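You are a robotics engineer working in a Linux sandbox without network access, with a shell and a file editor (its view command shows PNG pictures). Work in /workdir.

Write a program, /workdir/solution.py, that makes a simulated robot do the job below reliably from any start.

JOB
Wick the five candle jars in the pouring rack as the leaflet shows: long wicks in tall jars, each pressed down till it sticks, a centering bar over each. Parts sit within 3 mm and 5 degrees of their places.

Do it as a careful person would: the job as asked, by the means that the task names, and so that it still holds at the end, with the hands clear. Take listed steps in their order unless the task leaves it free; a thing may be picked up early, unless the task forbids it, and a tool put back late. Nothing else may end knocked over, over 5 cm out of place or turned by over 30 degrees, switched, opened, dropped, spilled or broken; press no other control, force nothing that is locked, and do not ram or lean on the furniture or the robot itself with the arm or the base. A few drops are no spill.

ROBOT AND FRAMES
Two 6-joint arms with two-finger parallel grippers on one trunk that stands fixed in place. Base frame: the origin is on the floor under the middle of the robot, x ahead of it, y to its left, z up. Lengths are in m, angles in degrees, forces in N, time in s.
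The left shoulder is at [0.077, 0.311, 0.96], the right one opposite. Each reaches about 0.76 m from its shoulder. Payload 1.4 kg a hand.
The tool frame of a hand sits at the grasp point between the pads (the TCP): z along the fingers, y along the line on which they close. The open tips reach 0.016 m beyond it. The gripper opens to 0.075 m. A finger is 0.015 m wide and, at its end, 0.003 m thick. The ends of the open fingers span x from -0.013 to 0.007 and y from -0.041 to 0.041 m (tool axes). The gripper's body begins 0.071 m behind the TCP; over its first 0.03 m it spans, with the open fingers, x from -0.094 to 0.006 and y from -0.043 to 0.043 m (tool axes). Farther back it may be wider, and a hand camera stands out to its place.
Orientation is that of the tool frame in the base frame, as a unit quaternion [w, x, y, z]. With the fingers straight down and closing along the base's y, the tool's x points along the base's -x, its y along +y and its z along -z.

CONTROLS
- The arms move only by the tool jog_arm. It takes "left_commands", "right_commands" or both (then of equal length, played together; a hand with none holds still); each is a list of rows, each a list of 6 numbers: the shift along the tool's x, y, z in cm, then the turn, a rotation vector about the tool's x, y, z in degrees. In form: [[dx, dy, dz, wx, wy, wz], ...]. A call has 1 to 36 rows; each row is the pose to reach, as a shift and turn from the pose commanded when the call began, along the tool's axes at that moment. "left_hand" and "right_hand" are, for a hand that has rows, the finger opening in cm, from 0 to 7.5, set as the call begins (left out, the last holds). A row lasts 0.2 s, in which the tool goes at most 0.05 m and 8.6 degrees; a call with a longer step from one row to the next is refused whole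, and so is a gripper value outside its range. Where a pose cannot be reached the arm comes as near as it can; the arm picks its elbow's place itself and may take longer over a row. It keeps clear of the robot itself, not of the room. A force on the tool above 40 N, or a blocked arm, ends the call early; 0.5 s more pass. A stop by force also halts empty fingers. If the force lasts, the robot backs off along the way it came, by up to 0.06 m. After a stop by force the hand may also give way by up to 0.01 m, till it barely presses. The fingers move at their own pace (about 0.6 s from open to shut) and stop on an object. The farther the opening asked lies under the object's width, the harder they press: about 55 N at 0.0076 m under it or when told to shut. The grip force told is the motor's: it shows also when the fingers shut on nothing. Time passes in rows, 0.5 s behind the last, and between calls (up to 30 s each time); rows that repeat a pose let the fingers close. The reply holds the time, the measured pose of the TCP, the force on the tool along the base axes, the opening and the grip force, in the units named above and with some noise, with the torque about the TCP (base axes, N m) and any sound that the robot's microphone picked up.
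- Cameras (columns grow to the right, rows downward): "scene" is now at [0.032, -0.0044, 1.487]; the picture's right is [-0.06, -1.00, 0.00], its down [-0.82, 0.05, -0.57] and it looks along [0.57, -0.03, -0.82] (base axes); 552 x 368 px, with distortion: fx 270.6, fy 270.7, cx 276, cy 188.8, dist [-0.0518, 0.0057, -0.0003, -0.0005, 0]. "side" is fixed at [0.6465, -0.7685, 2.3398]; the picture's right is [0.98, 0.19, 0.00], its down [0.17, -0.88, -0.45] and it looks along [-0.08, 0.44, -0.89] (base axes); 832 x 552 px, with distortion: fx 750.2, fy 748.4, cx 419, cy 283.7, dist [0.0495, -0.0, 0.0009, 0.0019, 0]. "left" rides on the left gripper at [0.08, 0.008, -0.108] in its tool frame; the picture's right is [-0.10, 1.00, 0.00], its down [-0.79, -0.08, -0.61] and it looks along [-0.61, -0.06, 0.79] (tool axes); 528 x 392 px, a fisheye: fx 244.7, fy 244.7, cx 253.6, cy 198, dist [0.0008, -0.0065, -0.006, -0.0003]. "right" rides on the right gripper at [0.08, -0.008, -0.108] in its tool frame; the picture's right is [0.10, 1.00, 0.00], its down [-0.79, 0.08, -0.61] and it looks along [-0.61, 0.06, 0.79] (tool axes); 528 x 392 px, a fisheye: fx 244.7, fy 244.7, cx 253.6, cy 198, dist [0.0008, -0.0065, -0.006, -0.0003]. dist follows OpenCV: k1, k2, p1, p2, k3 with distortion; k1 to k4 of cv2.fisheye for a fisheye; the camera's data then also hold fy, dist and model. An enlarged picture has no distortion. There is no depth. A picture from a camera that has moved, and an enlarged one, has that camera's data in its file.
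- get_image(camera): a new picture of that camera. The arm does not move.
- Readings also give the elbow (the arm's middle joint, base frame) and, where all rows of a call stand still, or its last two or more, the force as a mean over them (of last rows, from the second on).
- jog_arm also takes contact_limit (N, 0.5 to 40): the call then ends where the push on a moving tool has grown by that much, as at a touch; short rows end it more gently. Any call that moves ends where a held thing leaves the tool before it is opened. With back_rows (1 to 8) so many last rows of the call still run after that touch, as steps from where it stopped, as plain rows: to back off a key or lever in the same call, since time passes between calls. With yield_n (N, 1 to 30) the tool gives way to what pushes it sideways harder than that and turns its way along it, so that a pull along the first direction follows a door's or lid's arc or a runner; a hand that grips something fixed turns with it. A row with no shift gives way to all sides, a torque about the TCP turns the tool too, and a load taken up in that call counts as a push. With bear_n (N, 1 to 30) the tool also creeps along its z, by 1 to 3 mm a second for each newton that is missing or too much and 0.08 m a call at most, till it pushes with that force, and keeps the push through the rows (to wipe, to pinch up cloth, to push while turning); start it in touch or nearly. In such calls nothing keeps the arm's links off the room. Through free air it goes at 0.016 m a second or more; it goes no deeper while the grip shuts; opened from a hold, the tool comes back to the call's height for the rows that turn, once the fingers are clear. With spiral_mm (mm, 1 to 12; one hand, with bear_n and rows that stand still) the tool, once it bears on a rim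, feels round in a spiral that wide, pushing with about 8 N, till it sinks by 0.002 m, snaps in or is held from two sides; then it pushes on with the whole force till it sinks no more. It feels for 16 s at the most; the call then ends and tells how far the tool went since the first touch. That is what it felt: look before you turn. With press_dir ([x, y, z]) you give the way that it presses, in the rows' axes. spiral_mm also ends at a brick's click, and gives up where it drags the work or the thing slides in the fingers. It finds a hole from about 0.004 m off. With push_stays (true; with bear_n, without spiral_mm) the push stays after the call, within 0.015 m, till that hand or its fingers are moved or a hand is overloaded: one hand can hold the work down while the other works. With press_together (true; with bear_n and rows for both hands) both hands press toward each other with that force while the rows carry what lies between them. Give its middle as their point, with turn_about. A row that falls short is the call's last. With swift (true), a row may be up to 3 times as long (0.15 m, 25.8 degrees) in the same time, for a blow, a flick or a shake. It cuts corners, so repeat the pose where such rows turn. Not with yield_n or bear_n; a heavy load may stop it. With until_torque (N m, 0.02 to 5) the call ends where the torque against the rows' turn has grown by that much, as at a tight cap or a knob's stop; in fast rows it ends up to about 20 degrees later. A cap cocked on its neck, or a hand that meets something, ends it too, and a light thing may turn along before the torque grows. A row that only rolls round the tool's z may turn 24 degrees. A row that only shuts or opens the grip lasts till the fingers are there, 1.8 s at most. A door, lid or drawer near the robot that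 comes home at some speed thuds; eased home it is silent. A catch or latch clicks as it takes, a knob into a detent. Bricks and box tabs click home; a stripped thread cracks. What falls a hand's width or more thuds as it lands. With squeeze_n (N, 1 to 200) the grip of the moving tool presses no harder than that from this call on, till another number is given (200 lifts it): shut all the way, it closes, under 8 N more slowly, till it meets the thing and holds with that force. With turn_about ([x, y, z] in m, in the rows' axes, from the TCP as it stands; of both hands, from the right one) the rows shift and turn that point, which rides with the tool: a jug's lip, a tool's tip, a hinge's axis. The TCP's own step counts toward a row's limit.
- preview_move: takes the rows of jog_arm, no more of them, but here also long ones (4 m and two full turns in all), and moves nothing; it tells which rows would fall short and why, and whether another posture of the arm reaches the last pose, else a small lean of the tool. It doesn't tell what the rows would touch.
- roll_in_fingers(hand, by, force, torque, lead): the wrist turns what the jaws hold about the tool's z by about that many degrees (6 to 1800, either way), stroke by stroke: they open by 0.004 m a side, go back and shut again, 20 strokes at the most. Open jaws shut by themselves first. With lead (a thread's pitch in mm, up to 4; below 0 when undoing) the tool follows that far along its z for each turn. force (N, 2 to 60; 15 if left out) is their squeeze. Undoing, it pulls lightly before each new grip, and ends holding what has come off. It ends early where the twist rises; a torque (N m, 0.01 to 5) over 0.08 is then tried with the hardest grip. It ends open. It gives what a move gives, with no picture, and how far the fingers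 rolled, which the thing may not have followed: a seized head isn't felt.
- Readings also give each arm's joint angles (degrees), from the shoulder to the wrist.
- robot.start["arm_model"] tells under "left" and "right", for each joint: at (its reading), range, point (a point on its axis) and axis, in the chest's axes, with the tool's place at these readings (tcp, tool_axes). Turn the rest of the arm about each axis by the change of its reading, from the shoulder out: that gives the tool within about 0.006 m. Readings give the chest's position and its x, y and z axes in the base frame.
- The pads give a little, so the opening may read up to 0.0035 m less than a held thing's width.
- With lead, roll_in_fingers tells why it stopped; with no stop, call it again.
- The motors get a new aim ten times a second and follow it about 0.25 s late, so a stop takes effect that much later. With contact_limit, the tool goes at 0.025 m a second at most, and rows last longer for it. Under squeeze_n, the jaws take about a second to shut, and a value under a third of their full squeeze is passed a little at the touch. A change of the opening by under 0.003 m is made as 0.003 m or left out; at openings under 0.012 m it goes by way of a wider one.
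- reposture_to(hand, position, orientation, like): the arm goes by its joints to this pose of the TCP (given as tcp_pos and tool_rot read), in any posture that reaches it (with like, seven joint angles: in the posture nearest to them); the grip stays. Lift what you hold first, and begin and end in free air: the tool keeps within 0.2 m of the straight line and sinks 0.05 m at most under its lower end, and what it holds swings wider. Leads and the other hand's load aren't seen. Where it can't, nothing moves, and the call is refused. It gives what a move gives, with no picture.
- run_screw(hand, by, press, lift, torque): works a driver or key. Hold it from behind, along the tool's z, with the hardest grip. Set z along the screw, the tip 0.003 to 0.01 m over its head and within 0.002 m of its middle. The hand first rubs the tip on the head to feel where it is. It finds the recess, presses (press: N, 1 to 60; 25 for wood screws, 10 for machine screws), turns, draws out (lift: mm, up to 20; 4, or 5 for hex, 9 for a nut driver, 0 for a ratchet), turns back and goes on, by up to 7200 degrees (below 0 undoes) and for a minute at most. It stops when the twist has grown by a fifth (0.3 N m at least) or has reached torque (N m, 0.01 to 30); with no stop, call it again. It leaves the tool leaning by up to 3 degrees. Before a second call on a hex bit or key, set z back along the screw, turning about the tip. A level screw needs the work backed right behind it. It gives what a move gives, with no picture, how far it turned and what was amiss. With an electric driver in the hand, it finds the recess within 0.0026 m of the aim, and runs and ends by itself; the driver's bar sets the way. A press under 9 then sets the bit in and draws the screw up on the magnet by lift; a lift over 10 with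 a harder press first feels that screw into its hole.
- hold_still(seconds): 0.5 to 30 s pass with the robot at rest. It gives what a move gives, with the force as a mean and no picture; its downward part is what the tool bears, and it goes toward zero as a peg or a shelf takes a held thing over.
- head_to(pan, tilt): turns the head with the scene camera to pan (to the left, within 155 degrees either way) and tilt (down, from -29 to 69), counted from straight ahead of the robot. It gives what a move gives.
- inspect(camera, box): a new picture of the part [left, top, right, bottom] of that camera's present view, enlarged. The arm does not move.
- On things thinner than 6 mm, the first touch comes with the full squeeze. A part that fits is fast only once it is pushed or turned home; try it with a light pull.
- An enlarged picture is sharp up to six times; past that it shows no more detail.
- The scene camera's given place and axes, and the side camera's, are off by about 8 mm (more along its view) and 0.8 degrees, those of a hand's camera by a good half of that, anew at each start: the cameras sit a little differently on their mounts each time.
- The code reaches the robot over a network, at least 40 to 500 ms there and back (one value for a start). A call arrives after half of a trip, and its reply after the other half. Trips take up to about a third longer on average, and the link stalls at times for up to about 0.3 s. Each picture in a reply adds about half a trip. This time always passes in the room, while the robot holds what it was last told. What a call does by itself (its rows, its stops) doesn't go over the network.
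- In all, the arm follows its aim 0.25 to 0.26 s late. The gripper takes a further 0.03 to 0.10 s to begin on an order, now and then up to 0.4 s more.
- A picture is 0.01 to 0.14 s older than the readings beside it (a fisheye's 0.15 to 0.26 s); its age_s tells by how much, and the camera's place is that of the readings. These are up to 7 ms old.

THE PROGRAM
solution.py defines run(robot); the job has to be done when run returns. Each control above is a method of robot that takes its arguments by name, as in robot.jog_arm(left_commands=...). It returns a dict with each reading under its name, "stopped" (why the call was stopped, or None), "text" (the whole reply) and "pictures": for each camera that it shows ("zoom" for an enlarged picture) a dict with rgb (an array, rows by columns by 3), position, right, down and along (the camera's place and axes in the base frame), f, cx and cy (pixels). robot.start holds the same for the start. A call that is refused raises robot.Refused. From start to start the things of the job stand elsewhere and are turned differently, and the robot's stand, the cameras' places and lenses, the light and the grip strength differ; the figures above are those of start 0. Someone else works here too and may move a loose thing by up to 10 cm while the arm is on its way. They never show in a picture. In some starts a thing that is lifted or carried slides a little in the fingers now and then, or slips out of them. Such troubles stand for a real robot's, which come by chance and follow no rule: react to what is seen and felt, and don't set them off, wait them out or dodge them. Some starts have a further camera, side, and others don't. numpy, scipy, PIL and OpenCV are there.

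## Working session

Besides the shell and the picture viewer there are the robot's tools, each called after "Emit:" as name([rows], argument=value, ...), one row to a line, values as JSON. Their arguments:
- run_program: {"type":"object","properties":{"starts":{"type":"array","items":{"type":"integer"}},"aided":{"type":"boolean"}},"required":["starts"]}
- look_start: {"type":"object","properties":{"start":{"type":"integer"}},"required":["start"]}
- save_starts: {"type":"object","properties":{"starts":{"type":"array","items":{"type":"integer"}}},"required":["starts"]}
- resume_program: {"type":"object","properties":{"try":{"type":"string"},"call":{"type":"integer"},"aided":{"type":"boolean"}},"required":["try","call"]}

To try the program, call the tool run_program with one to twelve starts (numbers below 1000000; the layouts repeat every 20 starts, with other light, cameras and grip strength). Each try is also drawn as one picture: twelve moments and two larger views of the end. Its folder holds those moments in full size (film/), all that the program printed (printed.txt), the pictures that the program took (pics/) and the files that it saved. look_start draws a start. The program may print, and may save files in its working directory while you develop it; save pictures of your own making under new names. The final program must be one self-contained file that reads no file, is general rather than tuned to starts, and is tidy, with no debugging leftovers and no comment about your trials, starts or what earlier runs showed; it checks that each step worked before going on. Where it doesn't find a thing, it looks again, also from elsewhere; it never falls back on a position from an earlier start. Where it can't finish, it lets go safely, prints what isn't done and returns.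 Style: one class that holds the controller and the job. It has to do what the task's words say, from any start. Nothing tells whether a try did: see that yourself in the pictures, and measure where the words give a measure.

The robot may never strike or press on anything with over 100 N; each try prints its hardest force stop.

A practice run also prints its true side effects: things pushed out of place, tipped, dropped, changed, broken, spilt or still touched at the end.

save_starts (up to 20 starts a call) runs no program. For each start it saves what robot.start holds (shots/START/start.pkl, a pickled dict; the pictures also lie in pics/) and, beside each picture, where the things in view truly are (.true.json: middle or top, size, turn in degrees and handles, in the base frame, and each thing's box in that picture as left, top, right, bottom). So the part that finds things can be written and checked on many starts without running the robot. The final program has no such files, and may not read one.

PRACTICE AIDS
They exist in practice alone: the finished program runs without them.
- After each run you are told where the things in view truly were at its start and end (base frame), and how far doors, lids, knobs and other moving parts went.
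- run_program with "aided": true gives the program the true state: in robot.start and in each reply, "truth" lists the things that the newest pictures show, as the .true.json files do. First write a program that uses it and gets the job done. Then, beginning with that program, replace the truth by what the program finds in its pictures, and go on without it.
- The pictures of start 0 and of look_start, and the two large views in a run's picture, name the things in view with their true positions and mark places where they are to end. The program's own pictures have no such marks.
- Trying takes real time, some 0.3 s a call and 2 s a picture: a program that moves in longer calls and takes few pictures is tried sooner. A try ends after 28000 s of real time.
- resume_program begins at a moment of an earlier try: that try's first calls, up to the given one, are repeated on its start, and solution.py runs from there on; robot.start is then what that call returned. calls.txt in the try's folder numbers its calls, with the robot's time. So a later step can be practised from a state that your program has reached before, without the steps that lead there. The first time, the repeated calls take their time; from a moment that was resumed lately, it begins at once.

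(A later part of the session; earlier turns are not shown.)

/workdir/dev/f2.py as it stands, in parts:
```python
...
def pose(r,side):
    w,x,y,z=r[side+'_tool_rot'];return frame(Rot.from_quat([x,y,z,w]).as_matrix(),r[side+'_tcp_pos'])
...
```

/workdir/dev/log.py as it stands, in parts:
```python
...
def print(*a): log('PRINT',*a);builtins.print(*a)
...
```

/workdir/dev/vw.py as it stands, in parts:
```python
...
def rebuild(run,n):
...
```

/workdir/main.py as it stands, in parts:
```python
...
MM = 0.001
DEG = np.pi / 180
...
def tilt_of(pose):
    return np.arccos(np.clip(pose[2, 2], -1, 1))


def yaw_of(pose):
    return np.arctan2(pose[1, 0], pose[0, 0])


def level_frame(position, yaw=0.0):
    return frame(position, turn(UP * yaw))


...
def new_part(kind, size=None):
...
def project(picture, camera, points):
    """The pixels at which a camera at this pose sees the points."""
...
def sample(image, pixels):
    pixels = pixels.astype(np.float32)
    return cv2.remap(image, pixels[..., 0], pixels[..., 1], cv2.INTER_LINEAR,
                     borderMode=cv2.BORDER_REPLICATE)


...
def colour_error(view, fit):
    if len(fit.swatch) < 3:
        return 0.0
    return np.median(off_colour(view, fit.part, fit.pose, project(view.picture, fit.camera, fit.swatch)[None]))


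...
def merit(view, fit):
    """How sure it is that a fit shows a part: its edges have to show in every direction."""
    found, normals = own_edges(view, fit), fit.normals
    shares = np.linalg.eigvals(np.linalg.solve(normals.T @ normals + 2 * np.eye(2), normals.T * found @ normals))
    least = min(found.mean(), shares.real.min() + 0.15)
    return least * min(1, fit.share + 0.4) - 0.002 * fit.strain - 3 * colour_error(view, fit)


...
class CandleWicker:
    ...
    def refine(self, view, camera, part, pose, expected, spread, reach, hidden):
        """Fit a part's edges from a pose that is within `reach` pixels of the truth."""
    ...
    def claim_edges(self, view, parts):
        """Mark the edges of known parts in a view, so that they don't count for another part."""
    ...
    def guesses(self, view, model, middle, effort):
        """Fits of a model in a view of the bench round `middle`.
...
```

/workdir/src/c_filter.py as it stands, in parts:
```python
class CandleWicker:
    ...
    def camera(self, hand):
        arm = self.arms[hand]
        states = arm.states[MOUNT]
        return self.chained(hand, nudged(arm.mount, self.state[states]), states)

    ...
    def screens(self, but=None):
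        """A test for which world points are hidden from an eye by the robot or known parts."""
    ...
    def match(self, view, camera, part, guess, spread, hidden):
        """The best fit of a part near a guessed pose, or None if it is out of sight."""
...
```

```bash
cd /workdir; export OMP_NUM_THREADS=1; cat > dev/t31.py <<'EOF'
from vw import *
run='020_start642'
for n in (46,49,61,73,84,85,86,87):
    w,v,d=rebuild(run,n);cam=w.camera(v.hand)[0]
    p=new_part('jar','tall');T=level_frame((.2755,.2505,.75))
    sp=np.diag([3*MM,3*MM,1.2*MM,.7*DEG,.7*DEG,4*DEG])**2
    f=w.match(v,cam,p,T,sp,w.screens())
    if f is None:print(n,None);continue
    px=project(v.picture,f.camera,f.swatch)
    print(n,f'q{f.quality:.2f} s{f.strain:.0f} v{f.share:.2f} merit {merit(v,f):.2f} colerr {colour_error(v,f):.2f}',f.pose[:3,3]*1000,np.sort(sample(v.warmth,px[None])[0]))
EOF
python dev/t31.py; cat src/c_filter.py src/d_track.py
```

```text
46 q0.47 s6 v1.00 merit 0.46 colerr 0.00 [271.6  248.51 750.03] [-1.02 -0.92 -0.89 -0.86 -0.77 -0.77 -0.76 -0.69 -0.49 -0.33 -0.25 -0.23]
49 q0.83 s1 v1.00 merit 0.83 colerr 0.00 [274.96 249.74 748.97] [-1.02 -0.93 -0.9  -0.85 -0.83 -0.8  -0.69 -0.68 -0.62 -0.38 -0.36 -0.29]
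61 q0.49 s1 v1.00 merit 0.48 colerr 0.00 [275.14 249.05 750.13] [-1.13 -1.11 -1.02 -1.   -0.93 -0.92 -0.78 -0.54 -0.36 -0.21 -0.14 -0.02]
73 q0.54 s4 v1.00 merit 0.53 colerr 0.00 [276.49 249.17 747.67] [-1.11 -1.07 -1.05 -1.04 -1.04 -1.   -0.91 -0.73 -0.52 -0.37 -0.27 -0.26]
84 q0.49 s3 v1.00 merit 0.48 colerr 0.00 [272.31 252.38 749.74] [-1.15 -1.13 -1.11 -1.06 -1.04 -1.02 -0.91 -0.68 -0.63 -0.51 -0.35 -0.32]
85 q0.81 s0 v1.00 merit 0.81 colerr 0.00 [276.23 250.34 749.99] [-1.13 -1.1  -1.09 -1.08 -1.05 -1.04 -0.96 -0.94 -0.42 -0.35 -0.32 -0.19]
86 q0.68 s0 v0.87 merit 0.67 colerr 0.00 [277.07 250.77 750.11] [-1.14 -1.11 -1.03 -0.9  -0.75 -0.61 -0.58 -0.44 -0.33 -0.26 -0.2  -0.08]
87 q0.79 s0 v0.70 merit 0.79 colerr 0.00 [274.58 251.04 749.98] [-1.07 -1.06 -1.02 -1.   -0.85 -0.27]
class CandleWicker:
    """The controller and the job."""

    def __init__(self, robot):
        self.robot = robot
        self.reply = robot.start
        self.random = np.random.default_rng(0)
        self.parts = []
        self.rack = None
        self.board = None
        self.stations = [{} for _ in LEAFLET_ORDER]
        self.models = {kind: [new_part(kind, size) for size in ((None,) if kind == "bar" else JAR_HEIGHT)]
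                       for kind in KINDS}
        self.wanted = Counter(name_of(kind, size) for kind in KINDS for size in LEAFLET_ORDER)
        self.looked_at = []             # spots of the bench, and the directions they were seen along
        self.leads = []                 # where missing parts were last
        self.fallen = None              # a part that has just slipped out of a hand
        self.doubted = None             # a station at which something may have gone wrong
        self.attempt = None             # the hand and tool pose of the present step
        self.mishaps = []               # those of the steps that failed
        self.failures = Counter()
        self.sounds = []                # heard during the present step
        self.arms = {}
        self.unrest = 0                 # seconds to wait till a picture shows the arms at rest
        size = len(ARM_SPREAD)
        self.state = np.zeros(2 * size)
        self.covariance = np.diag(np.tile(ARM_SPREAD, 2) ** 2)
        for number, hand in enumerate(HANDS):
            arm = self.arms[hand] = arm_geometry(robot.start, hand)
            arm.states = np.arange(size) + number * size
            arm.reading = arm.command = self.reading(hand)
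            arm.opening = robot.start[f"{hand}_width"]
            arm.holding = None
            arm.trim = np.zeros(6)
            arm.lens = robot.start["pictures"][hand]
            arm.mount = inverse(arm.reading) @ camera_pose(arm.lens)
            self.state[arm.states[SAG]] = USUAL_SAG

    # ------------------------------------------------------------ the filter

    def reading(self, hand):
        w, x, y, z = self.reply[f"{hand}_tool_rot"]
        return frame(self.reply[f"{hand}_tcp_pos"], Rotation.from_quat([x, y, z, w]).as_matrix())

    def true_tool(self, hand, reading):
        """Where the tool truly is at a reading, and how that depends on the state."""
        arm = self.arms[hand]
        own = self.state[arm.states]
        joints = backward(arm, reading[None])[0][0]
        nominal, points, axes = forward(arm, joints)
        load = (np.cross(carry(nominal, [0, 0, -0.1]) - points, -UP) * axes).sum(1)[1:5]
        tool, points, axes = forward(arm, joints + own[OFFSET] + np.r_[0, own[SAG] * load, 0])
        tool = tool @ inverse(nominal) @ reading @ frame(own[TIP])
        foot = frame(arm.points[0])
        tool = nudged(nudged(foot, own[BASE]) @ inverse(foot) @ tool, own[PLAY])
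        by_joint = np.vstack([np.cross(axes, tool[:3, 3] - own[BASE][:3] - points).T, axes.T])
        slopes = np.zeros((6, len(self.state)))
        slopes[:, arm.states] = np.hstack([
            by_joint, by_joint[:, 1:5] * load, lever(tool[:3, 3] - arm.points[0]),
            twice(tool[:3, :3])[:, :3], np.zeros((6, 6)), np.eye(6)])
        return tool, slopes

    def chained(self, parent, pose, states):
        """A frame given in its parent's frame: its world pose and dependence on the state."""
        origin, parent_slopes = self.locate(parent)
        world = origin @ pose
        slopes = lever(world[:3, 3] - origin[:3, 3]) @ parent_slopes
        slopes[:, states] += twice(origin[:3, :3])
        return world, slopes

    def locate(self, item):
        """World pose, and its dependence on the state, of a part, a hand or the world (None)."""
        if item is None:
            return np.eye(4), np.zeros((6, len(self.state)))
        if isinstance(item, str):
            return self.true_tool(item, self.arms[item].reading)
        return self.chained(item.parent, nudged(item.pose, self.state[item.states]), item.states)

    def where(self, item):
        return self.locate(item)[0]

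    def camera(self, hand):
        arm = self.arms[hand]
        states = arm.states[MOUNT]
        return self.chained(hand, nudged(arm.mount, self.state[states]), states)

    def relative(self, hand, item):
        """The camera's pose, an item's pose, and how the item moves as that camera sees it."""
        (camera, camera_slopes), (pose, slopes) = self.camera(hand), self.locate(item)
        return camera, pose, slopes - lever(pose[:3, 3] - camera[:3, 3]) @ camera_slopes

    def add_part(self, part, pose, spread):
        """Enter a part at a world pose, or start its estimate afresh there."""
        if not hasattr(part, "states"):
            part.states = np.arange(6) + len(self.state)
            self.state = np.r_[self.state, np.zeros(6)]
            self.covariance = np.pad(self.covariance, (0, 6))
        if not any(part is known for known in self.parts):
            self.parts.append(part)
        part.pose, part.parent, part.play, part.flat = pose, None, NUDGE, not part.grips
        self.state[part.states] = 0
        self.covariance[part.states] = self.covariance[:, part.states] = 0
        self.loosen(part, spread)

    def loosen(self, part, spread, axes=np.eye(3)):
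        """Allow for a part having moved by `spread` along and about the given world axes."""
        mapping = twice(self.where(part.parent)[:3, :3].T @ axes) * np.array(spread)
        self.covariance[np.ix_(part.states, part.states)] += mapping @ mapping.T

    def attach(self, part, parent):
        """From now on the part moves with `parent`."""
        (pose, slopes), (origin, parent_slopes) = self.locate(part), self.locate(parent)
        mapping = np.eye(len(self.state))
        mapping[part.states] = twice(origin[:3, :3].T) @ (
            slopes - lever(pose[:3, 3] - origin[:3, 3]) @ parent_slopes)
        self.covariance = mapping @ self.covariance @ mapping.T
        part.pose, part.parent, part.flat = inverse(origin) @ pose, parent, False
        self.state[part.states] = 0

    def correct(self, measure):
        """An iterated Kalman step; `measure` gives errors of unit spread and their slopes."""
        before = self.state.copy()
        for _ in range(3):
            error, slopes = measure()
            error = error + slopes @ (self.state - before)
            shared = self.covariance @ slopes.T
            gain = shared @ np.linalg.inv(slopes @ shared + np.eye(len(error)))
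            self.state = before + gain @ error
        self.covariance -= gain @ shared.T
        self.covariance = (self.covariance + self.covariance.T) / 2
        for part in self.parts:
            twist, axis = self.state[part.states], part.pose[:3, 2]
            twist[3:] -= part.round * axis * (axis @ twist[3:])
            part.pose = nudged(part.pose, twist)
            self.state[part.states] = 0

    def constrain(self, part, support, pose, spread):
        """The part lies at `pose` in the frame of `support`, within `spread` per axis."""
        def measure():
            (actual, slopes), (origin, origin_slopes) = self.locate(part), self.locate(support)
            weights = twice(origin[:3, :3].T) / np.array(spread)[:, None]
            slopes = slopes - lever(actual[:3, 3] - origin[:3, 3]) @ origin_slopes
            return weights @ twist_between(actual, origin @ pose), weights @ slopes
        self.correct(measure)

    def note_motion(self, hand, reading):
        """The part of an arm's error that no model explains is forgotten as the arm moves on."""
        arm = self.arms[hand]
        change = twist_between(arm.reading, reading)
        travel = np.linalg.norm(change[:3]) + 0.2 * np.linalg.norm(change[3:])
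        arm.reading = reading
        if travel > 0.3 * MM:
            kept, states = np.exp(-0.02 - travel / 0.2), arm.states[PLAY]
            self.state[states] *= kept
            self.covariance[states] *= kept
            self.covariance[:, states] *= kept
            self.covariance[states, states] += (1 - kept ** 2) * PLAY_SPREAD ** 2

    # ------------------------------------------------------------ seeing

    def new_view(self, hand, picture):
        self.note_motion(hand, camera_pose(picture) @ inverse(self.arms[hand].mount))
        image = cv2.GaussianBlur(np.log(picture["rgb"].astype(np.float32) + 20), (0, 0), 0.8)
        steps = np.linalg.norm(np.diff(image[::3], axis=1), axis=2)
        grain = max(0.008, 2.5 * float(np.percentile(steps, 40)))
        cord = np.ones((int(picture["f"] / 70) * 2 + 3,) * 2)
        ridges = cv2.dilate(cv2.morphologyEx(image[..., 2], cv2.MORPH_TOPHAT, cord), np.ones((3, 3)))
        return SimpleNamespace(hand=hand, picture=picture, image=image, grain=grain, maps={}, ridges=ridges,
                               warmth=image[..., 0] - image[..., 2], free=np.ones(image.shape[:2], np.float32))

    def look(self, hand, points):
        """A picture from a hand, enlarged to show the given world points."""
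        time.sleep(self.unrest)
        self.unrest = 0
        lens = self.arms[hand].lens
        pixels = project(lens, self.camera(hand)[0], points)
        low = np.array([lens["cx"], lens["cy"]]) - LENS_FIELD
        high = np.minimum(low + 2 * LENS_FIELD, picture_size(lens) - 1)
        pixels = np.clip(pixels, low, high)
        half = np.maximum(np.ptp(pixels, axis=0) / 2 + 8, 40)
        middle = np.clip((pixels.min(0) + pixels.max(0)) / 2, low + 40, high - 40)
        box = np.r_[np.maximum(middle - half, low), np.minimum(middle + half, high)]
        reply = self.robot.inspect(camera=hand, box=[int(side) for side in box])
        return self.new_view(hand, reply["pictures"]["zoom"])

    def screens(self, but=None):
        """A test for which world points are hidden from an eye by the robot or known parts."""
        hands = [(inverse(self.where(hand)), hand_solids(self.arms[hand].opening, camera=False))
                 for hand in HANDS]
        others = [(part, self.where(part)) for part in self.parts if part is not but]

        def hidden(eye, points):
            result = hidden_by_stand(eye, points)
            for into, solids in hands:
                local_eye, local = carry(into, eye), carry(into, points)
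                for (_, planes), shift in solids:
                    result |= hidden_by_solid(local_eye - shift, local - shift, planes, 0.8 * MM)
            rays = unit(points - eye)
            for part, pose in others:
                offset = carry(pose, UP * part.height / 2) - eye
                if part.kind in ("rack", "board") or np.linalg.norm(np.cross(rays, offset), axis=1).min() < 0.05:
                    into = inverse(pose)
                    result |= hidden_by_part(part, carry(into, eye), carry(into, points), own=False)
            return result
        return hidden

    def seen_edges(self, view, camera, part, pose, hidden):
        """The part's visible edge points: their places, pixels, normals and edge numbers, and
        their share of all that face the camera."""
        eye = carry(inverse(pose), camera[:3, 3])
        points, facing = outline(part.edges, eye)
        if part.kind != "fingers":
            facing &= ~hidden_by_part(part, eye, points, own=True)
        points, tangents = carry(pose, points[facing]), part.edges[facing, 3:6] @ pose[:3, :3].T
        pixels = project(view.picture, camera, points)
        along = project(view.picture, camera, points + 1e-4 * tangents) - pixels
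        shown = in_picture(view.picture, pixels)
        if hidden is not None and shown.any():
            shown[shown] = ~hidden(camera[:3, 3], points[shown])
        return SimpleNamespace(points=points[shown], pixels=pixels[shown], share=shown.mean(),
                               normals=unit(along[shown, ::-1] * [1, -1]),
                               numbers=part.edges[facing, -1][shown].astype(int))

    def pixel_slopes(self, view, camera, pose, points):
        """How the points' pixels move with a twist of the part."""
        pixels = project(view.picture, camera, points)
        by_shift = np.stack([project(view.picture, camera, points + 1e-5 * axis) - pixels
                             for axis in np.eye(3)], axis=2) / 1e-5
        return np.concatenate([by_shift, np.cross((points - pose[:3, 3])[:, None], by_shift)], axis=2)

    def refine(self, view, camera, part, pose, expected, spread, reach, hidden):
        """Fit a part's edges from a pose that is within `reach` pixels of the truth."""
        prior = np.linalg.inv(spread)
        for trials, reach in ((40, reach), (12, min(reach, 4)), (1, 2)):
            seen = self.seen_edges(view, camera, part, pose, hidden)
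            count = len(seen.points)
            if count < 15:
                return None
            slopes = np.einsum("ni,nij->nj", seen.normals, self.pixel_slopes(view, camera, pose, seen.points))
            scale = np.linalg.norm(slopes[:, :3], axis=1)
            noise = np.hypot(0.25, 0.08 * MM * scale) * np.sqrt(max(count / 25, 1))
            width = float(np.clip(0.2 * MM * np.median(scale), 0.7, 1.6))
            scatter = np.linalg.inv(prior + 15 * slopes.T @ slopes / count / reach ** 2)
            starts = self.random.normal(size=(trials, 6)) @ np.linalg.cholesky(scatter).T
            starts[0] = 0
            widths = [w for w in (reach / 3, reach / 5) if w > width] + [width]
            twist, target, support = settle(edge_peaks(view, seen.pixels, seen.normals, int(reach) + 3),
                                            slopes, noise, prior, twist_between(pose, expected), starts, widths)
            pose = nudged(pose, twist)
        # Besides the noise of its points, each edge as a whole may lie a little off the model.
        weights = np.sqrt(support) / noise
        bias = np.eye(seen.numbers.max() + 1)[seen.numbers] * (weights * np.hypot(0.2, 0.15 * MM * scale))[:, None]
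        sizes = (bias ** 2).sum(0)
        rows = np.c_[slopes, target - slopes @ twist] * weights[:, None]
        rows -= bias @ (((1 - (1 + sizes) ** -0.5) / np.maximum(sizes, 1e-12))[:, None] * (bias.T @ rows))
        left, values, right = np.linalg.svd(rows[:, :6], full_matrices=False)
        strain, swatch = twist_between(expected, pose), swatch_of(part, pose)
        if hidden is not None:
            swatch = swatch[in_picture(view.picture, project(view.picture, camera, swatch))
                            & ~hidden(camera[:3, 3], swatch)]
        return SimpleNamespace(pose=pose, camera=camera, quality=support.mean(), share=seen.share,
                               strain=strain @ prior @ strain, weights=values[:, None] * right,
                               error=left.T @ rows[:, 6], points=seen.points, support=support, part=part,
                               expected=expected, spread=spread, swatch=swatch, normals=seen.normals)

    def match(self, view, camera, part, guess, spread, hidden):
        """The best fit of a part near a guessed pose, or None if it is out of sight."""
        points = self.seen_edges(view, camera, part, guess, None).points
        if len(points) < 15:
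            return None
        moves = self.pixel_slopes(view, camera, guess, points[::4])
        mean = moves.mean(0)
        shift_spread = mean @ spread @ mean.T
        by_shift = spread @ mean.T @ np.linalg.inv(shift_spread)
        rest = spread - by_shift @ mean @ spread
        reach = 3 * np.sqrt(np.linalg.eigvalsh(shift_spread)[-1])
        warp = 2.5 * np.sqrt(np.einsum("nij,jk,nik->n", moves, rest, moves).mean())
        if max(reach, warp) < 8:
            return self.refine(view, camera, part, guess, guess, spread, max(reach, warp, 4), hidden)
        size = np.ptp(project(view.picture, camera, points), axis=0).max()
        shrink, trials = int(np.clip(max(reach / 25, size / 130), 1, 6)), []
        for number in range(int(np.clip((warp / shrink) ** 2, 1, 80))):
            twist = self.random.multivariate_normal(np.zeros(6), rest, check_valid="ignore")
            pose = nudged(guess, twist) if number else guess
            seen = self.seen_edges(view, camera, part, pose, hidden)
            if len(seen.pixels) >= 15:
                score, shift = best_shift(view, seen, reach, shrink)
                trials.append((score, nudged(pose, by_shift @ shift)))
        fits = [self.refine(view, camera, part, pose, guess, spread,
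                            np.clip(warp, 2 + shrink, 4 + 2.5 * shrink), hidden)
                for _, pose in sorted(trials, key=lambda trial: -trial[0])[:4]]
        return max(filter(None, fits), key=lambda fit: fit.quality - 0.004 * fit.strain, default=None)

    def misfit(self, hand, item, fit):
        """How a fit differs from the filter's estimate: errors of unit spread and their slopes."""
        camera, pose, slopes = self.relative(hand, item)
        weights = fit.weights @ twice(fit.camera[:3, :3] @ camera[:3, :3].T)
        seen = camera @ inverse(fit.camera) @ fit.pose
        return weights @ twist_between(pose, seen) + fit.error, weights @ slopes

    def surprise(self, hand, item, fit):
        error, slopes = self.misfit(hand, item, fit)
        return error @ np.linalg.solve(slopes @ self.covariance @ slopes.T + np.eye(6), error)

    def absorb(self, hand, item, fit):
        """Feed a fit of a part, or of the hand's own fingers, to the filter."""
        self.correct(lambda: self.misfit(hand, item, fit))

    def fit_known(self, view, item, model=None, guess=None, slack=np.diag(np.repeat([0.15 * MM, 0.15 * DEG], 3))):
        """Fit a part, or another model in its stead, where the filter expects it or else at `guess`.

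        The columns of `slack` are twists by which it may be off besides.
        """
        camera, pose, slopes = self.relative(view.hand, item)
        spread = 2 * slopes @ self.covariance @ slopes.T + slack @ slack.T
        hidden = None if item in HANDS else self.screens(but=item)
        return self.match(view, camera, model or item, pose if guess is None else guess, spread, hidden)

    def calibrate_camera(self, hand):
        """Find how the camera sits on its hand, from the fingers at two openings."""
        for opening in (0.04, 0.075):
            self.set_opening(hand, opening)
            fingers = SimpleNamespace(kind="fingers", swatch=np.zeros((0, 3)),
                                      edges=numbered(finger_edges(self.arms[hand].opening)))
            view = self.look(hand, carry(self.where(hand), fingers.edges[fingers.edges[:, 2] > -0.025, :3]))
            fit = self.fit_known(view, hand, fingers)
            if fit is None or fit.quality < FAIR_FIT:
                return False
            self.absorb(hand, hand, fit)
        return True

    def track(self, view, part, slacks=(NUDGE, SLIDE)):
        """Update a part from a view, allowing for it having moved by each of `slacks` in turn.

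        Returns True if it was found, False if it is missing, None if it is out of sight.
        """
        fit, moved = self.fit_known(view, part), part.play
        least_share = {"rack": 0.06, "wick": 0.15, "bar": 0.45 if part.parent == OTHER[view.hand] else 0.25}
        if fit is None or fit.share < least_share.get(part.kind, 0.25):
            return None
        freedom = np.array([1, 1, 0.1, 0.1, 0.1, 1]) if part.flat else 1
        held = part.parent in HANDS
        seated = part.parent is not None and not held
        for slack in slacks[:1] if held or (seated and part.kind == "wick") else slacks:
            if fit.quality < (0.55 if seated else SURE_FIT if slack is NUDGE else 0.65) or fit.strain > 15:
                wider = self.fit_known(view, part, slack=np.diag(np.repeat(slack, 3) * freedom))
                if wider and wider.quality > fit.quality + 0.08 and wider.share > 0.7 * fit.share:
                    fit, moved = wider, part.play if slack is NUDGE else slack
        discoloured = part.parent is None and part.grips and colour_error(view, fit) > 0.15
        if fit.quality < (0.8 if discoloured else 0.64 if part.parent == view.hand else FAIR_FIT):
            return False
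        self.loosen(part, np.repeat([0.03 * MM, 0.02 * DEG], 3) * freedom)
        states = self.arms[view.hand].states[PLAY]
        for share in (0.1, 0.25, 0.5, 1, 2):
            if self.surprise(view.hand, part, fit) > 25:
                if not slacks:
                    return False
                self.loosen(part, share * np.repeat(moved, 3) * freedom)
                self.covariance[states, states] += (2 * share * PLAY_SPREAD) ** 2 * (part.parent != view.hand)
        self.absorb(view.hand, part, fit)
        return True

    def outline_of(self, part):
        return carry(self.where(part), part.skin)

    def observe(self, hand, parts, points=None):
        """Look closely at some parts; tell for each what `track` found."""
        if points is None:
            points = np.vstack([self.outline_of(part) for part in parts])
        view = self.look(hand, points)
        found = [self.track(view, part) for part in parts]
        return [self.find_in_hand(hand) if result is False and part.parent == hand else result
                for part, result in zip(parts, found)]

    def find_in_hand(self, hand):
        """Look for the held part wherever it may have slid and turned to between the pads."""
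        part, pads = self.arms[hand].holding, self.where(hand) @ frame(UP * 0.008)
        hold, guesses = inverse(pads) @ self.where(part), []
        for depth, angle in itertools.product(range(-7, 29, 7), range(-48, 49, 12)):
            guess = shifted(pads @ frame(rotation=turn([0, angle * DEG, 0])) @ hold, -depth * MM * way_out(pads))
            if np.linalg.norm(carry(inverse(pads) @ guess, part.skin)[:, ::2], axis=1).min() < 0.011:
                guesses.append((guess, 6 * bool(depth or angle) + abs(depth) / 4 + abs(angle) / 7))
        view = self.look(hand, np.vstack([carry(guess, part.skin) for guess, _ in guesses] + [pads[:3, 3]]))
        self.claim_edges(view, [other for other in self.parts if other is not part])
        play = twice(pads[:3, :3]) * [3 * MM, 0.6 * MM, 3 * MM, 1.5 * DEG, 5 * DEG, 1.5 * DEG]
        best, most = None, 0
        for guess, doubt in guesses:
            fit = self.fit_known(view, part, guess=guess, slack=lever(guess[:3, 3] - pads[:3, 3]) @ play)
            if fit and fit.quality > FAIR_FIT and evidence(view, fit) - doubt > most:
                best, most = fit, evidence(view, fit) - doubt
        if best is not None:
            part.pose = inverse(self.where(hand)) @ best.pose
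            self.loosen(part, np.repeat(NUDGE, 3))
            self.absorb(hand, part, best)
        return best is not None

    def close_up(self, hand, part):
        """A close picture that shows all of a part, whichever size it is."""
        return self.look(hand, np.vstack([carry(self.where(part), model.skin) for model in self.models[part.kind]]))

    def reconsider(self, view, part):
        """Correct a part that a view shows to be of the other length, or another way up."""
        pose, middle = self.where(part), frame(UP * part.height / 2)
        eye = unit((self.camera(view.hand)[0] - pose @ middle)[:3, 3])
        if part.kind == "jar" and abs(eye @ pose[:3, 2]) < np.cos(30 * DEG):
            return      # from its side, it looks the same either way up
        rolls = {"jar": (180,), "wick": (), "bar": (90, 180, 270)}[part.kind]
        rivals = [(part, pose)] + [(part, pose @ middle @ frame(rotation=turn([roll * DEG, 0, 0])) @ inverse(middle))
                                   for roll in rolls]
        rivals += [(model, pose) for model in self.models["wick"] if part.kind == "wick" and model.size != part.size]
        fits = [self.fit_known(view, part, model, guess, np.diag(np.repeat([MM, DEG], 3))) for model, guess in rivals]
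        if all(fits) and max(fit.quality for fit in fits) > 0.6:
            # A jar's opening and a bar's feet have so many edges that some of them fit even the far side.
            scores = [evidence(view, fit) - 4 * (part.kind == "jar" and eye @ fit.pose[:3, 2] > 0)
                      + 150 * fit.quality * (part.kind == "bar") for fit in fits]
            best = np.argmax(scores - 3 * (np.arange(len(fits)) > 0))
            model, guess = rivals[best]
            if model is not part:
                vars(part).update(vars(model))
            elif best:
                part.pose = part.pose @ inverse(pose) @ guess
                self.loosen(part, np.repeat([2 * MM, DEG], 3))

    def rest_on_bench(self, part):
        """If a part is about as it would rest on the board or table, it rests on it."""
        pose = self.where(part)
        gap = self.edge_gap(carry(pose, UP * part.height / 2))
        rest = shifted(settled(part, pose), UP * (TABLE - BOARD) * (gap < 0))
        twist = twist_between(pose, rest)
        if np.linalg.norm(twist[3:]) < (2 if abs(gap) < 0.03 else 4) * DEG and abs(twist[2]) < 4 * MM:
            self.constrain(part, None, rest, [1, 1, (0.3 if gap > 0 else 0.8) * MM, 0.15 * DEG, 0.15 * DEG, 10])
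            part.flat = gap > 0.035
```

```bash
cd /workdir; export OMP_NUM_THREADS=1; cat > dev/t32.py <<'EOF'
from vw import *
run='020_start642'
def ps(T):return f"{np.round(T[:3,3]*1000,1)} t{tilt_of(T)/DEG:.1f} y{yaw_of(T)/DEG:.0f}"
for n,c,eff in ((46,49,0),(61,None,1),(73,None,1),(84,85,2)):
    w,v,d=rebuild(run,n);cam=w.camera(v.hand)[0]
    w.claim_edges(v,w.parts)
    p=new_part('jar','tall')
    fits=w.guesses(v,p,d['note'],eff);fits.sort(key=lambda f:-merit(v,f))
    print('view',n)
    if c:w2,cv,_=rebuild(run,c)
    for f in fits[:5]:
        s=f'  q{f.quality:.2f} s{f.strain:.0f} v{f.share:.2f} merit {merit(v,f):.2f} {ps(f.pose)}'
        if c and merit(v,f)>.3:
            g=w2.refine(cv,w2.camera(cv.hand)[0],p,f.pose,f.expected,f.spread,7,w2.screens())
            if g:s+=f' -> q{g.quality:.2f} s{g.strain:.0f} m{merit(cv,g):.2f} {ps(g.pose)}'
            g=w2.match(cv,w2.camera(cv.hand)[0],p,f.pose,f.spread,w2.screens())
            if g:s+=f' => q{g.quality:.2f} s{g.strain:.0f} m{merit(cv,g):.2f} {ps(g.pose)}'
        print(s)
EOF
python dev/t32.py; grep -A14 'ENTER tall jar 0.53' runs/020_start642/out.txt | cut -c1-200; python dev/vw.py 020_start642 85 86 87
```

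```text
view 46
  q0.68 s28 v0.59 merit 0.62 [292.4 227.1 726.7] t12.7 y-144 -> q0.51 s16 m0.48 [289.4 232.1 732.1] t10.0 y-144 => q0.61 s8 m0.59 [288.8 234.8 722.8] t3.8 y-144
  q0.58 s12 v0.78 merit 0.48 [280.6 246.4 737.7] t2.5 y-0 -> q0.81 s0 m0.81 [275.  249.7 748.9] t0.2 y0 => q0.81 s10 m0.79 [275.  249.6 748.8] t0.2 y0
  q0.56 s32 v0.87 merit 0.48 [273.4 244.7 741.4] t4.1 y108 -> q0.71 s41 m0.63 [274.8 249.  748.4] t0.5 y108 => q0.81 s6 m0.80 [275.  249.6 748.9] t0.1 y108
  q0.50 s8 v1.00 merit 0.45 [278.  259.1 749.6] t8.2 y-35 -> q0.45 s10 m0.43 [277.5 258.5 750.2] t6.7 y-36 => q0.83 s8 m0.81 [275.  249.7 748.9] t0.2 y-35
  q0.29 s4 v1.00 merit 0.28 [299.6 214.7 750.6] t1.0 y0
view 61
  q0.57 s4 v0.89 merit 0.53 [272.9 251.  813.6] t169.7 y0
  q0.66 s32 v0.58 merit 0.51 [294.8 271.9 725.9] t12.2 y-36
  q0.58 s3 v0.87 merit 0.44 [276.5 249.7 744.4] t3.5 y-0
  q0.55 s26 v0.86 merit 0.41 [274.1 255.7 741. ] t4.9 y72
  q0.70 s21 v1.00 merit 0.38 [228.  260.6 778.7] t78.9 y88
view 73
  q0.77 s5 v0.74 merit 0.65 [275.8 247.9 807.7] t175.9 y0
  q0.70 s6 v0.82 merit 0.57 [278.5 245.8 742.2] t3.1 y0
  q0.72 s27 v0.81 merit 0.54 [278.8 245.5 741.7] t3.2 y-72
  q0.72 s25 v0.82 merit 0.53 [275.5 253.3 744.4] t5.2 y36
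  q0.66 s22 v0.70 merit 0.53 [276.6 236.  735.2] t6.0 y180
view 84
  q0.82 s5 v0.72 merit 0.76 [281.8 236.3 797.7] t173.6 y0 -> q0.60 s4 m0.59 [280.5 240.  802.4] t175.1 y0 => q0.65 s1 m0.65 [284.6 229.5 793.8] t176.9 y0
  q0.74 s6 v0.74 merit 0.70 [284.8 232.2 729.7] t1.2 y0 -> q0.55 s5 m0.54 [283.3 234.5 732.8] t1.0 y-0 => q0.81 s2 m0.80 [276.2 250.2 749.9] t0.1 y0
  q0.75 s17 v0.75 merit 0.67 [285.4 229.3 730.9] t5.8 y-144 -> q0.52 s19 m0.48 [283.2 232.9 734.2] t4.4 y-144 => q0.64 s1 m0.62 [288.1 222.  723.4] t2.8 y-144
  q0.73 s22 v0.77 merit 0.65 [282.  237.6 733.8] t1.4 y-36 -> q0.55 s16 m0.52 [278.7 247.  740.5] t3.7 y-35 => q0.80 s1 m0.80 [276.2 250.2 749.9] t0.1 y-36
  q0.57 s4 v0.88 merit 0.49 [292.9 209.3 775.3] t98.7 y-160 -> q0.41 s3 m0.40 [291.2 213.8 779.9] t98.4 y-159 => q0.49 s0 m0.49 [291.4 208.9 776. ] t98.4 y-163
    ENTER tall jar 0.53 (286.8 231.3 732.0) t5.4 y-36.4
  VERIFY tall jar [1057s t490]
  TRAVEL left (277.0 231.1 952.6) head-135 lean-0 side0 [1057s t490]
    jog left n21  t505 at (274.8 230.1 954.8) lag (-2.2 -0.4 2.3) (-0.3 0.1 0.3) F (0.6 0.4 0.7) w 0.0749 
    view 86 left f550 grain 0.023 call 156
  look_over left (286.8 231.3 750.0) 
  TRAVEL right (301.7 147.1 931.9) head105 lean-30 side0 [1063s t505]
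  PARK left [1063s t505]
    jog left n33  t515 at (289.3 439.3 968.7) lag (-0.7 -0.6 -1.3) (-0.1 -0.2 -0.5) F (-1.1 -1.1 -1.2) w 0.0749 
    jog right n16  t519 at (302.4 141.8 932.3) lag (0.6 -5.2 0.3) (-0.2 -0.1 -0.5) F (-0.9 -1.4 -0.9) w 0.0749 
    jog right n2  t520 at (302.1 144.7 931.9) lag (0.5 -2.5 -0.1) (0.0 -0.3 -0.3) F (-0.8 -1.9 -0.6) w 0.0749 
    view 87 right f650 grain 0.020 call 161
  look_over right (286.8 231.3 750.0) 
  FORGET tall jar [1074s t520]
PRINT a tall jar was not found
```

View /workdir/v/a.png

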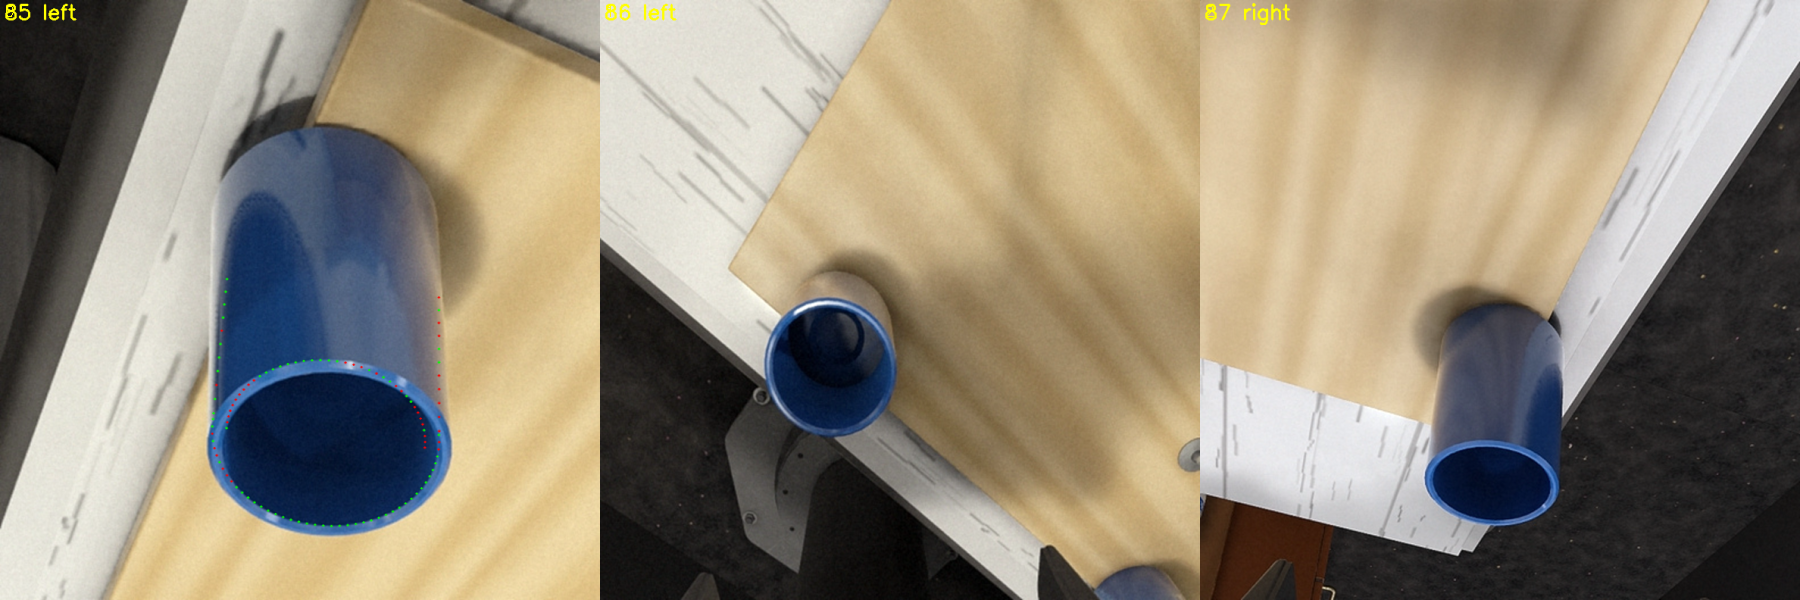

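```bash
cd /workdir; for r in runs/01[6-9]_* runs/020_*; do n=$(sed '/^FILL/q' $r/out.txt | grep -c 'SEARCH_PATCH.* [12] \['); f=$(sed '/^FILL/q' $r/out.txt | grep -c 'FORGET'); l=$(sed '/^FILL/q' $r/out.txt | grep -m1 'SEARCH_PATCH.* [12] \[' | grep -o "\['.*'\]"); v=$(sed '/^FILL/q' $r/out.txt | grep -c 'VERIFY');  c=$(sed '/^FILL/q' $r/out.txt | grep -c 'CHANGED'); if [ $n -gt 0 -o $f -gt 0 ]; then echo $r search $n $l forget $f verify $v changed $c; fi; done; cat src/i_job.py; grep -B2 -A8 'view 61 \|view 73 ' runs/020_start642/out.txt | cut -c1-150
```

```text
runs/016_start10 search 5 ['short wick', 'tall wick'] forget 2 verify 4 changed 0
runs/016_start13 search 5 ['short wick'] forget 1 verify 2 changed 0
runs/016_start15 search 5 ['short wick'] forget 0 verify 1 changed 0
runs/016_start2 search 8 ['tall jar'] forget 0 verify 2 changed 0
runs/016_start5 search 7 ['tall jar'] forget 1 verify 3 changed 0
runs/016_start7 search 3 ['short wick'] forget 0 verify 4 changed 0
runs/016_start9 search 5 ['short wick'] forget 0 verify 3 changed 0
runs/017_start17 search 0 forget 1 verify 5 changed 0
runs/017_start18 search 8 ['tall jar'] forget 0 verify 2 changed 0
runs/017_start19 search 5 ['short wick'] forget 1 verify 5 changed 0
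runs/017_start33 search 5 ['short wick'] forget 0 verify 2 changed 0
runs/017_start50 search 1 ['short wick', 'tall wick'] forget 1 verify 3 changed 0
runs/017_start76 search 1 ['tall jar'] forget 1 verify 6 changed 0
runs/017_start92 search 1 ['tall wick'] forget 2 verify 2 changed 0
runs/018_start143 search 8 ['short jar'] forget 2 verify 5 changed 0
runs/018_start164 search 8 ['tall jar'] forget 0 verify 2 changed 0
runs/018_start269 search 5 ['short wick'] forget 1 verify 3 changed 0
runs/018_start290 search 1 ['tall wick'] forget 1 verify 4 changed 0
runs/018_start316 search 16 ['tall jar'] forget 0 verify 2 changed 0
runs/018_start339 search 0 forget 1 verify 3 changed 0
runs/019_start411 search 8 ['short jar', 'short wick'] forget 2 verify 4 changed 0
runs/019_start432 search 5 ['short wick', 'tall wick'] forget 1 verify 4 changed 1
runs/019_start453 search 0 forget 1 verify 1 changed 0
runs/019_start474 search 7 ['short jar', 'tall wick'] forget 1 verify 1 changed 1
runs/019_start495 search 5 ['short wick'] forget 0 verify 1 changed 0
runs/019_start538 search 8 ['tall jar'] forget 0 verify 5 changed 1
runs/020_start642 search 24 ['tall jar'] forget 1 verify 2 changed 0
runs/020_start684 search 8 ['tall jar'] forget 0 verify 3 changed 0
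runs/020_start750 search 1 ['tall wick'] forget 1 verify 4 changed 0
runs/020_start776 search 8 ['tall jar'] forget 0 verify 3 changed 1
runs/020_start799 search 0 forget 2 verify 3 changed 0
runs/020_start812 search 1 ['short wick', 'tall wick'] forget 3 verify 7 changed 0
runs/020_start848 search 11 ['tall wick'] forget 1 verify 1 changed 0
runs/020_start861 search 0 forget 1 verify 4 changed 0

    # ------------------------------------------------------------ the job

    def fill(self, kind, station):
        """Bring a part to its place at a station, by way of the board where it needs another grip."""
        for _ in range(6):
            if not self.spares(kind, station):
                return
            move = self.plan_move(kind, station)
            if self.pick(move):
                if move.stop is None:
                    self.insert(move.hand, station)
                    print(f"the {move.part.name} is in place at ring {station + 1}")
                    return
                self.lift(move.hand)
                self.put_down(move.hand, move.stop)
        raise RuntimeError(f"no {kind} got to ring {station + 1}")

    def empty_hand(self, hand):
        """Leave a held part in the seat that it has entered, or else put it on the board."""
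        part = self.arms[hand].holding
        if not any(self.has_entered(part, station) for station in range(5)):
            self.lift(hand)
            for attitude in (np.eye(3), self.where(part)[:3, :3]):
                options = [(self.tool_for(hand, pose, 0.02)[0], pose) for pose in self.laid_down(part, attitude)]
                cost, pose = min(options, key=lambda option: option[0])
                if np.isfinite(cost) and self.failures["put down"] < 4:
                    self.failures["put down"] += 1
                    self.put_down(hand, pose, blind=self.failures["put down"] > 2)
                    self.failures["put down"] = 0
                    return
            pose = resting(part, self.where(part)[:3, :3], np.array([*self.where(part)[:2, 3], BOARD]))
            self.touch_down(self.new_task(hand, lambda rise: shifted(pose, UP * rise)))
        self.failures["put down"] = 0
        self.release(hand)

    def trace_fall(self):
        """See whether a part that slipped over its station has dropped into it; else it is lost."""
        part, self.fallen = self.fallen, None
        for station, placed in enumerate(self.stations):
            if len(placed) == KINDS.index(part.kind):
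                seat, pose = self.place_of(part.kind, station), self.where(part)
                if np.linalg.norm((seat - pose)[:2, 3]) < 0.025:
                    self.add_part(part, seat @ level_frame((0, 0, 0), yaw_of(inverse(seat) @ pose)),
                                  [4 * MM, 4 * MM, 3 * MM, 7 * DEG, 7 * DEG, 7 * DEG])
                    if self.confirm([part], 2)[0]:
                        return
        self.lose(part)

    def check_station(self, station):
        """Look whether all at a station is still in its place; what isn't has to be done again."""
        placed = self.stations[station]
        things = [self.rack, *placed.values()]
        found = self.confirm(things, 1)
        if not found[0]:
            self.find_rack()
        if not found[0] or not all(self.sits_well(part, station) for part in placed.values()):
            found = self.confirm(things, 2)
        fine = True
        for part, there in zip(things[1:], found[1:]):
            covered = part.kind != "bar" and "bar" in placed and found[-1]
            loose = part.kind == "wick" and station == self.doubted and self.sounds[-1:] == [POP]
            fine = fine and (there or covered) and not loose and self.sits_well(part, station)
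            if not fine:
                print(f"the {part.name} at ring {station + 1} is out of place")
                self.attach(placed.pop(part.kind), None)
                part.play = NUDGE
                if not there:
                    self.lose(part)
        return fine

    def put_right(self):
        """After a mishap: empty the hands, and find out where everything is."""
        for hand in HANDS:
            if self.arms[hand].holding is not None:
                self.empty_hand(hand)
        if self.attempt is not None:
            hand, self.attempt = self.attempt[0], None
            self.back_off(hand)
        if self.fallen is not None:
            self.trace_fall()
        if self.doubted is not None:
            self.check_station(self.doubted)
            self.doubted = None
        self.search()

    def next_step(self):
        """The kind and station of the next part to place, or None."""
        for (number, kind), station in itertools.product(enumerate(KINDS), STATION_ORDER):
            if (len(self.stations[station]) == number and self.failures[kind, station] < PATIENCE
                    and self.spares(kind, station)):
                return kind, station
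        return None

    def work(self):
        """Take step after step, till all is in place and checked or nothing more can be done."""
        surveyed = False
        while self.failures[None] < 2 * PATIENCE:
            step = None
            try:
                if not surveyed:
                    self.survey()
                    surveyed = True
                self.put_right()
                step = self.next_step()
                if step is not None:
                    self.fill(*step)
                    self.attempt = None
                elif all([self.check_station(station) for station in range(5)]):
                    return
                else:
                    self.failures[None] += 2
            except (RuntimeError, ValueError, self.robot.Refused) as error:
                self.note_failure(step, error, 1 if surveyed else 5)

    def note_failure(self, step, error, weight):
        print(error)
        self.failures[step] += weight
        if self.attempt is not None:
            self.mishaps.append(self.attempt)

    def finish(self):
        """Let go, clear the hands, and tell what isn't done."""
        for hand, _ in itertools.product(HANDS, range(4)):
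            try:
                if self.arms[hand].holding is not None:
                    self.empty_hand(hand)
                self.park(hand)
            except (RuntimeError, ValueError, self.robot.Refused) as error:
                print(error)
        undone = [f"{kind} at ring {station + 1}" for kind in KINDS
                  for station, placed in enumerate(self.stations) if kind not in placed]
        print("Not done: " + ", ".join(undone) if undone else "All five jars are wicked and have their bars.")


def run(robot):
    wicker = CandleWicker(robot)
    wicker.work()
    wicker.finish()
  TRAVEL left (249.7 185.5 993.8) head45 lean-20 side0 [795s t318]
    jog left n27  t328 at (249.0 185.0 993.7) lag (-0.8 0.1 0.0) (-0.3 -0.0 -0.3) F (0.4 0.9 1.3) w 0.0749 
    view 61 left f270 grain 0.043 call 110
  look_over left (308.1 253.5 750.0) 
      rack: True q0.72/s1/v0.25 d (0.0 -0.0 0.0) (0.0 -0.0 -0.0) now (489.6 -76.9 749.8) t0.2 y89.9
      short jar: True q0.66/s5/v1.00 d (0.0 -0.0 0.1) (-0.0 -0.0 -0.0) now (461.2 196.3 750.3) t0.1 y42.0
      short wick: True q0.61/s1/v1.00 d (-0.0 -0.0 -0.0) (-0.0 -0.0 -0.0) now (350.0 73.4 750.1) t0.1 y7.7
      short jar: False q0.41/s3/v1.00 d (0.0 0.0 0.0) (0.0 0.0 0.0) now (448.3 340.8 738.9) t0.2 y168.3
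    view 62 left f1552 grain 0.018 call 111
      short jar: True q0.60/s8/v1.00 q0.60/s0/v1.00 q0.61/s0/v1.00 d (-0.0 -0.0 0.0) (-0.1 0.1 0.0) now (448.3 340.7 738.9) t0.3 y168.3
    view 63 left f1223 grain 0.024 call 112
--
  TRAVEL left (278.4 338.0 993.8) head-75 lean-20 side0 [917s t403]
    jog left n28  t413 at (280.2 336.9 992.9) lag (2.2 -0.7 -0.7) (0.3 -0.0 -0.0) F (-0.8 1.0 0.0) w 0.0749 
    view 73 left f286 grain 0.044 call 134
  look_over left (308.1 253.5 750.0) 
      rack: True q0.63/s1/v0.79 d (0.0 -0.0 0.0) (0.0 0.0 0.0) now (489.6 -76.9 749.8) t0.1 y89.9
      short jar: True q0.66/s1/v1.00 d (-0.0 -0.0 0.0) (-0.0 -0.0 -0.0) now (461.0 196.4 750.2) t0.1 y42.0
      short wick: True q0.51/s8/v1.00 d (-0.0 0.0 -0.0) (0.0 0.0 0.0) now (349.8 73.3 750.0) t0.0 y7.7
      short jar: True q0.64/s2/v1.00 d (-0.0 -0.1 0.1) (0.0 0.0 -0.0) now (448.0 340.8 739.0) t0.3 y168.3
    view 74 left f1300 grain 0.030 call 135
  SEARCH_PATCH (313.8 -406.5 750.0) ['tall jar'] 2 [939s]
  TRAVEL right (224.5 -399.1 994.0) head-0 lean-20 side0 [939s t413]
```

```bash
cd /workdir; for r in 016_start2 016_start5 017_start18 017_start76 018_start143 018_start164 018_start316 019_start411 019_start474 019_start538 020_start684 020_start776; do echo "== $r"; sed '/^FILL/q' runs/$r/out.txt | sed -n '/CHECKPOINT survey/,$p' | grep -E 'ENTER|FORGET|VERIFY' | cut -c1-100;  done 2>&1 | head -80
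```

```text
== 016_start2
  VERIFY tall jar [629s t212]
    ENTER tall jar 0.60 (276.8 250.0 749.8) t0.7 y153.5
  VERIFY tall jar [896s t329]
== 016_start5
  VERIFY short jar [646s t212]
  VERIFY short wick [646s t212]
  FORGET short jar [680s t242]
    ENTER tall jar 0.64 (487.3 377.0 750.0) t0.1 y-127.8
  VERIFY tall jar [871s t309]
== 017_start18
  VERIFY tall jar [681s t205]
  VERIFY short jar [699s t224]
    ENTER tall jar 0.82 (338.1 290.5 750.0) t0.2 y90.2
== 017_start76
  VERIFY tall wick [632s t186]
  VERIFY short wick [643s t206]
  VERIFY tall wick [655s t211]
  VERIFY tall jar [663s t216]
  VERIFY short jar [677s t220]
    ENTER tall jar 0.72 (459.0 351.4 817.6) t179.3 y-49.0
  VERIFY tall jar [730s t231]
== 018_start143
  VERIFY short wick [725s t217]
  VERIFY short wick [738s t237]
  FORGET short wick [746s t242]
  VERIFY tall jar [746s t242]
  FORGET tall jar [872s t306]
    ENTER short jar 0.69 (283.9 215.6 750.0) t0.1 y73.2
  VERIFY short jar [888s t306]
    ENTER tall jar 0.78 (402.3 316.0 750.0) t0.2 y5.3
    ENTER short jar 0.66 (548.9 497.9 739.6) t0.3 y160.4
  VERIFY short jar [974s t351]
    ENTER short jar 0.79 (325.5 473.4 738.6) t0.2 y177.6
== 018_start164
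  VERIFY tall jar [758s t230]
  VERIFY short jar [782s t255]
    ENTER tall jar 0.70 (266.3 428.0 748.6) t25.5 y0.6
== 018_start316
  VERIFY tall jar [596s t188]
  VERIFY short jar [624s t211]
    ENTER tall jar 0.76 (459.1 352.0 750.2) t0.2 y139.3
== 019_start411
  VERIFY short wick [750s t253]
  VERIFY tall jar [760s t270]
  VERIFY short wick [777s t280]
  FORGET short wick [790s t292]
    ENTER tall wick 0.55 (220.1 -21.8 758.1) t90.8 y90.3
  VERIFY tall wick [998s t369]
  FORGET tall wick [1031s t424]
    ENTER short wick 0.83 (291.0 119.6 750.0) t0.0 y20.6
    ENTER short jar 0.83 (278.7 386.2 749.9) t0.1 y133.8
== 019_start474
    ENTER short wick 0.56 (290.4 -28.7 757.9) t96.2 y87.6
  VERIFY short wick [905s t308]
  FORGET short wick [934s t348]
    ENTER short jar 0.75 (400.6 447.1 739.3) t0.1 y154.0
== 019_start538
  VERIFY bar [722s t212]
  VERIFY short wick [739s t232]
  VERIFY short wick [762s t250]
  VERIFY short jar [773s t261]
    ENTER tall jar 0.55 (346.1 292.3 811.4) t177.4 y-114.9
  VERIFY tall jar [934s t332]
== 020_start684
  VERIFY short jar [680s t212]
    ENTER tall jar 0.55 (281.1 202.1 745.5) t4.0 y-118.3
  VERIFY tall jar [792s t277]
    ENTER tall jar 0.70 (264.9 425.5 748.9) t25.6 y0.8
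  VERIFY tall jar [863s t319]
== 020_start776
  VERIFY tall wick [548s t173]
  VERIFY tall jar [562s t188]
    ENTER tall jar 0.68 (456.2 350.3 816.2) t179.9 y55.5
  VERIFY tall jar [743s t258]
```

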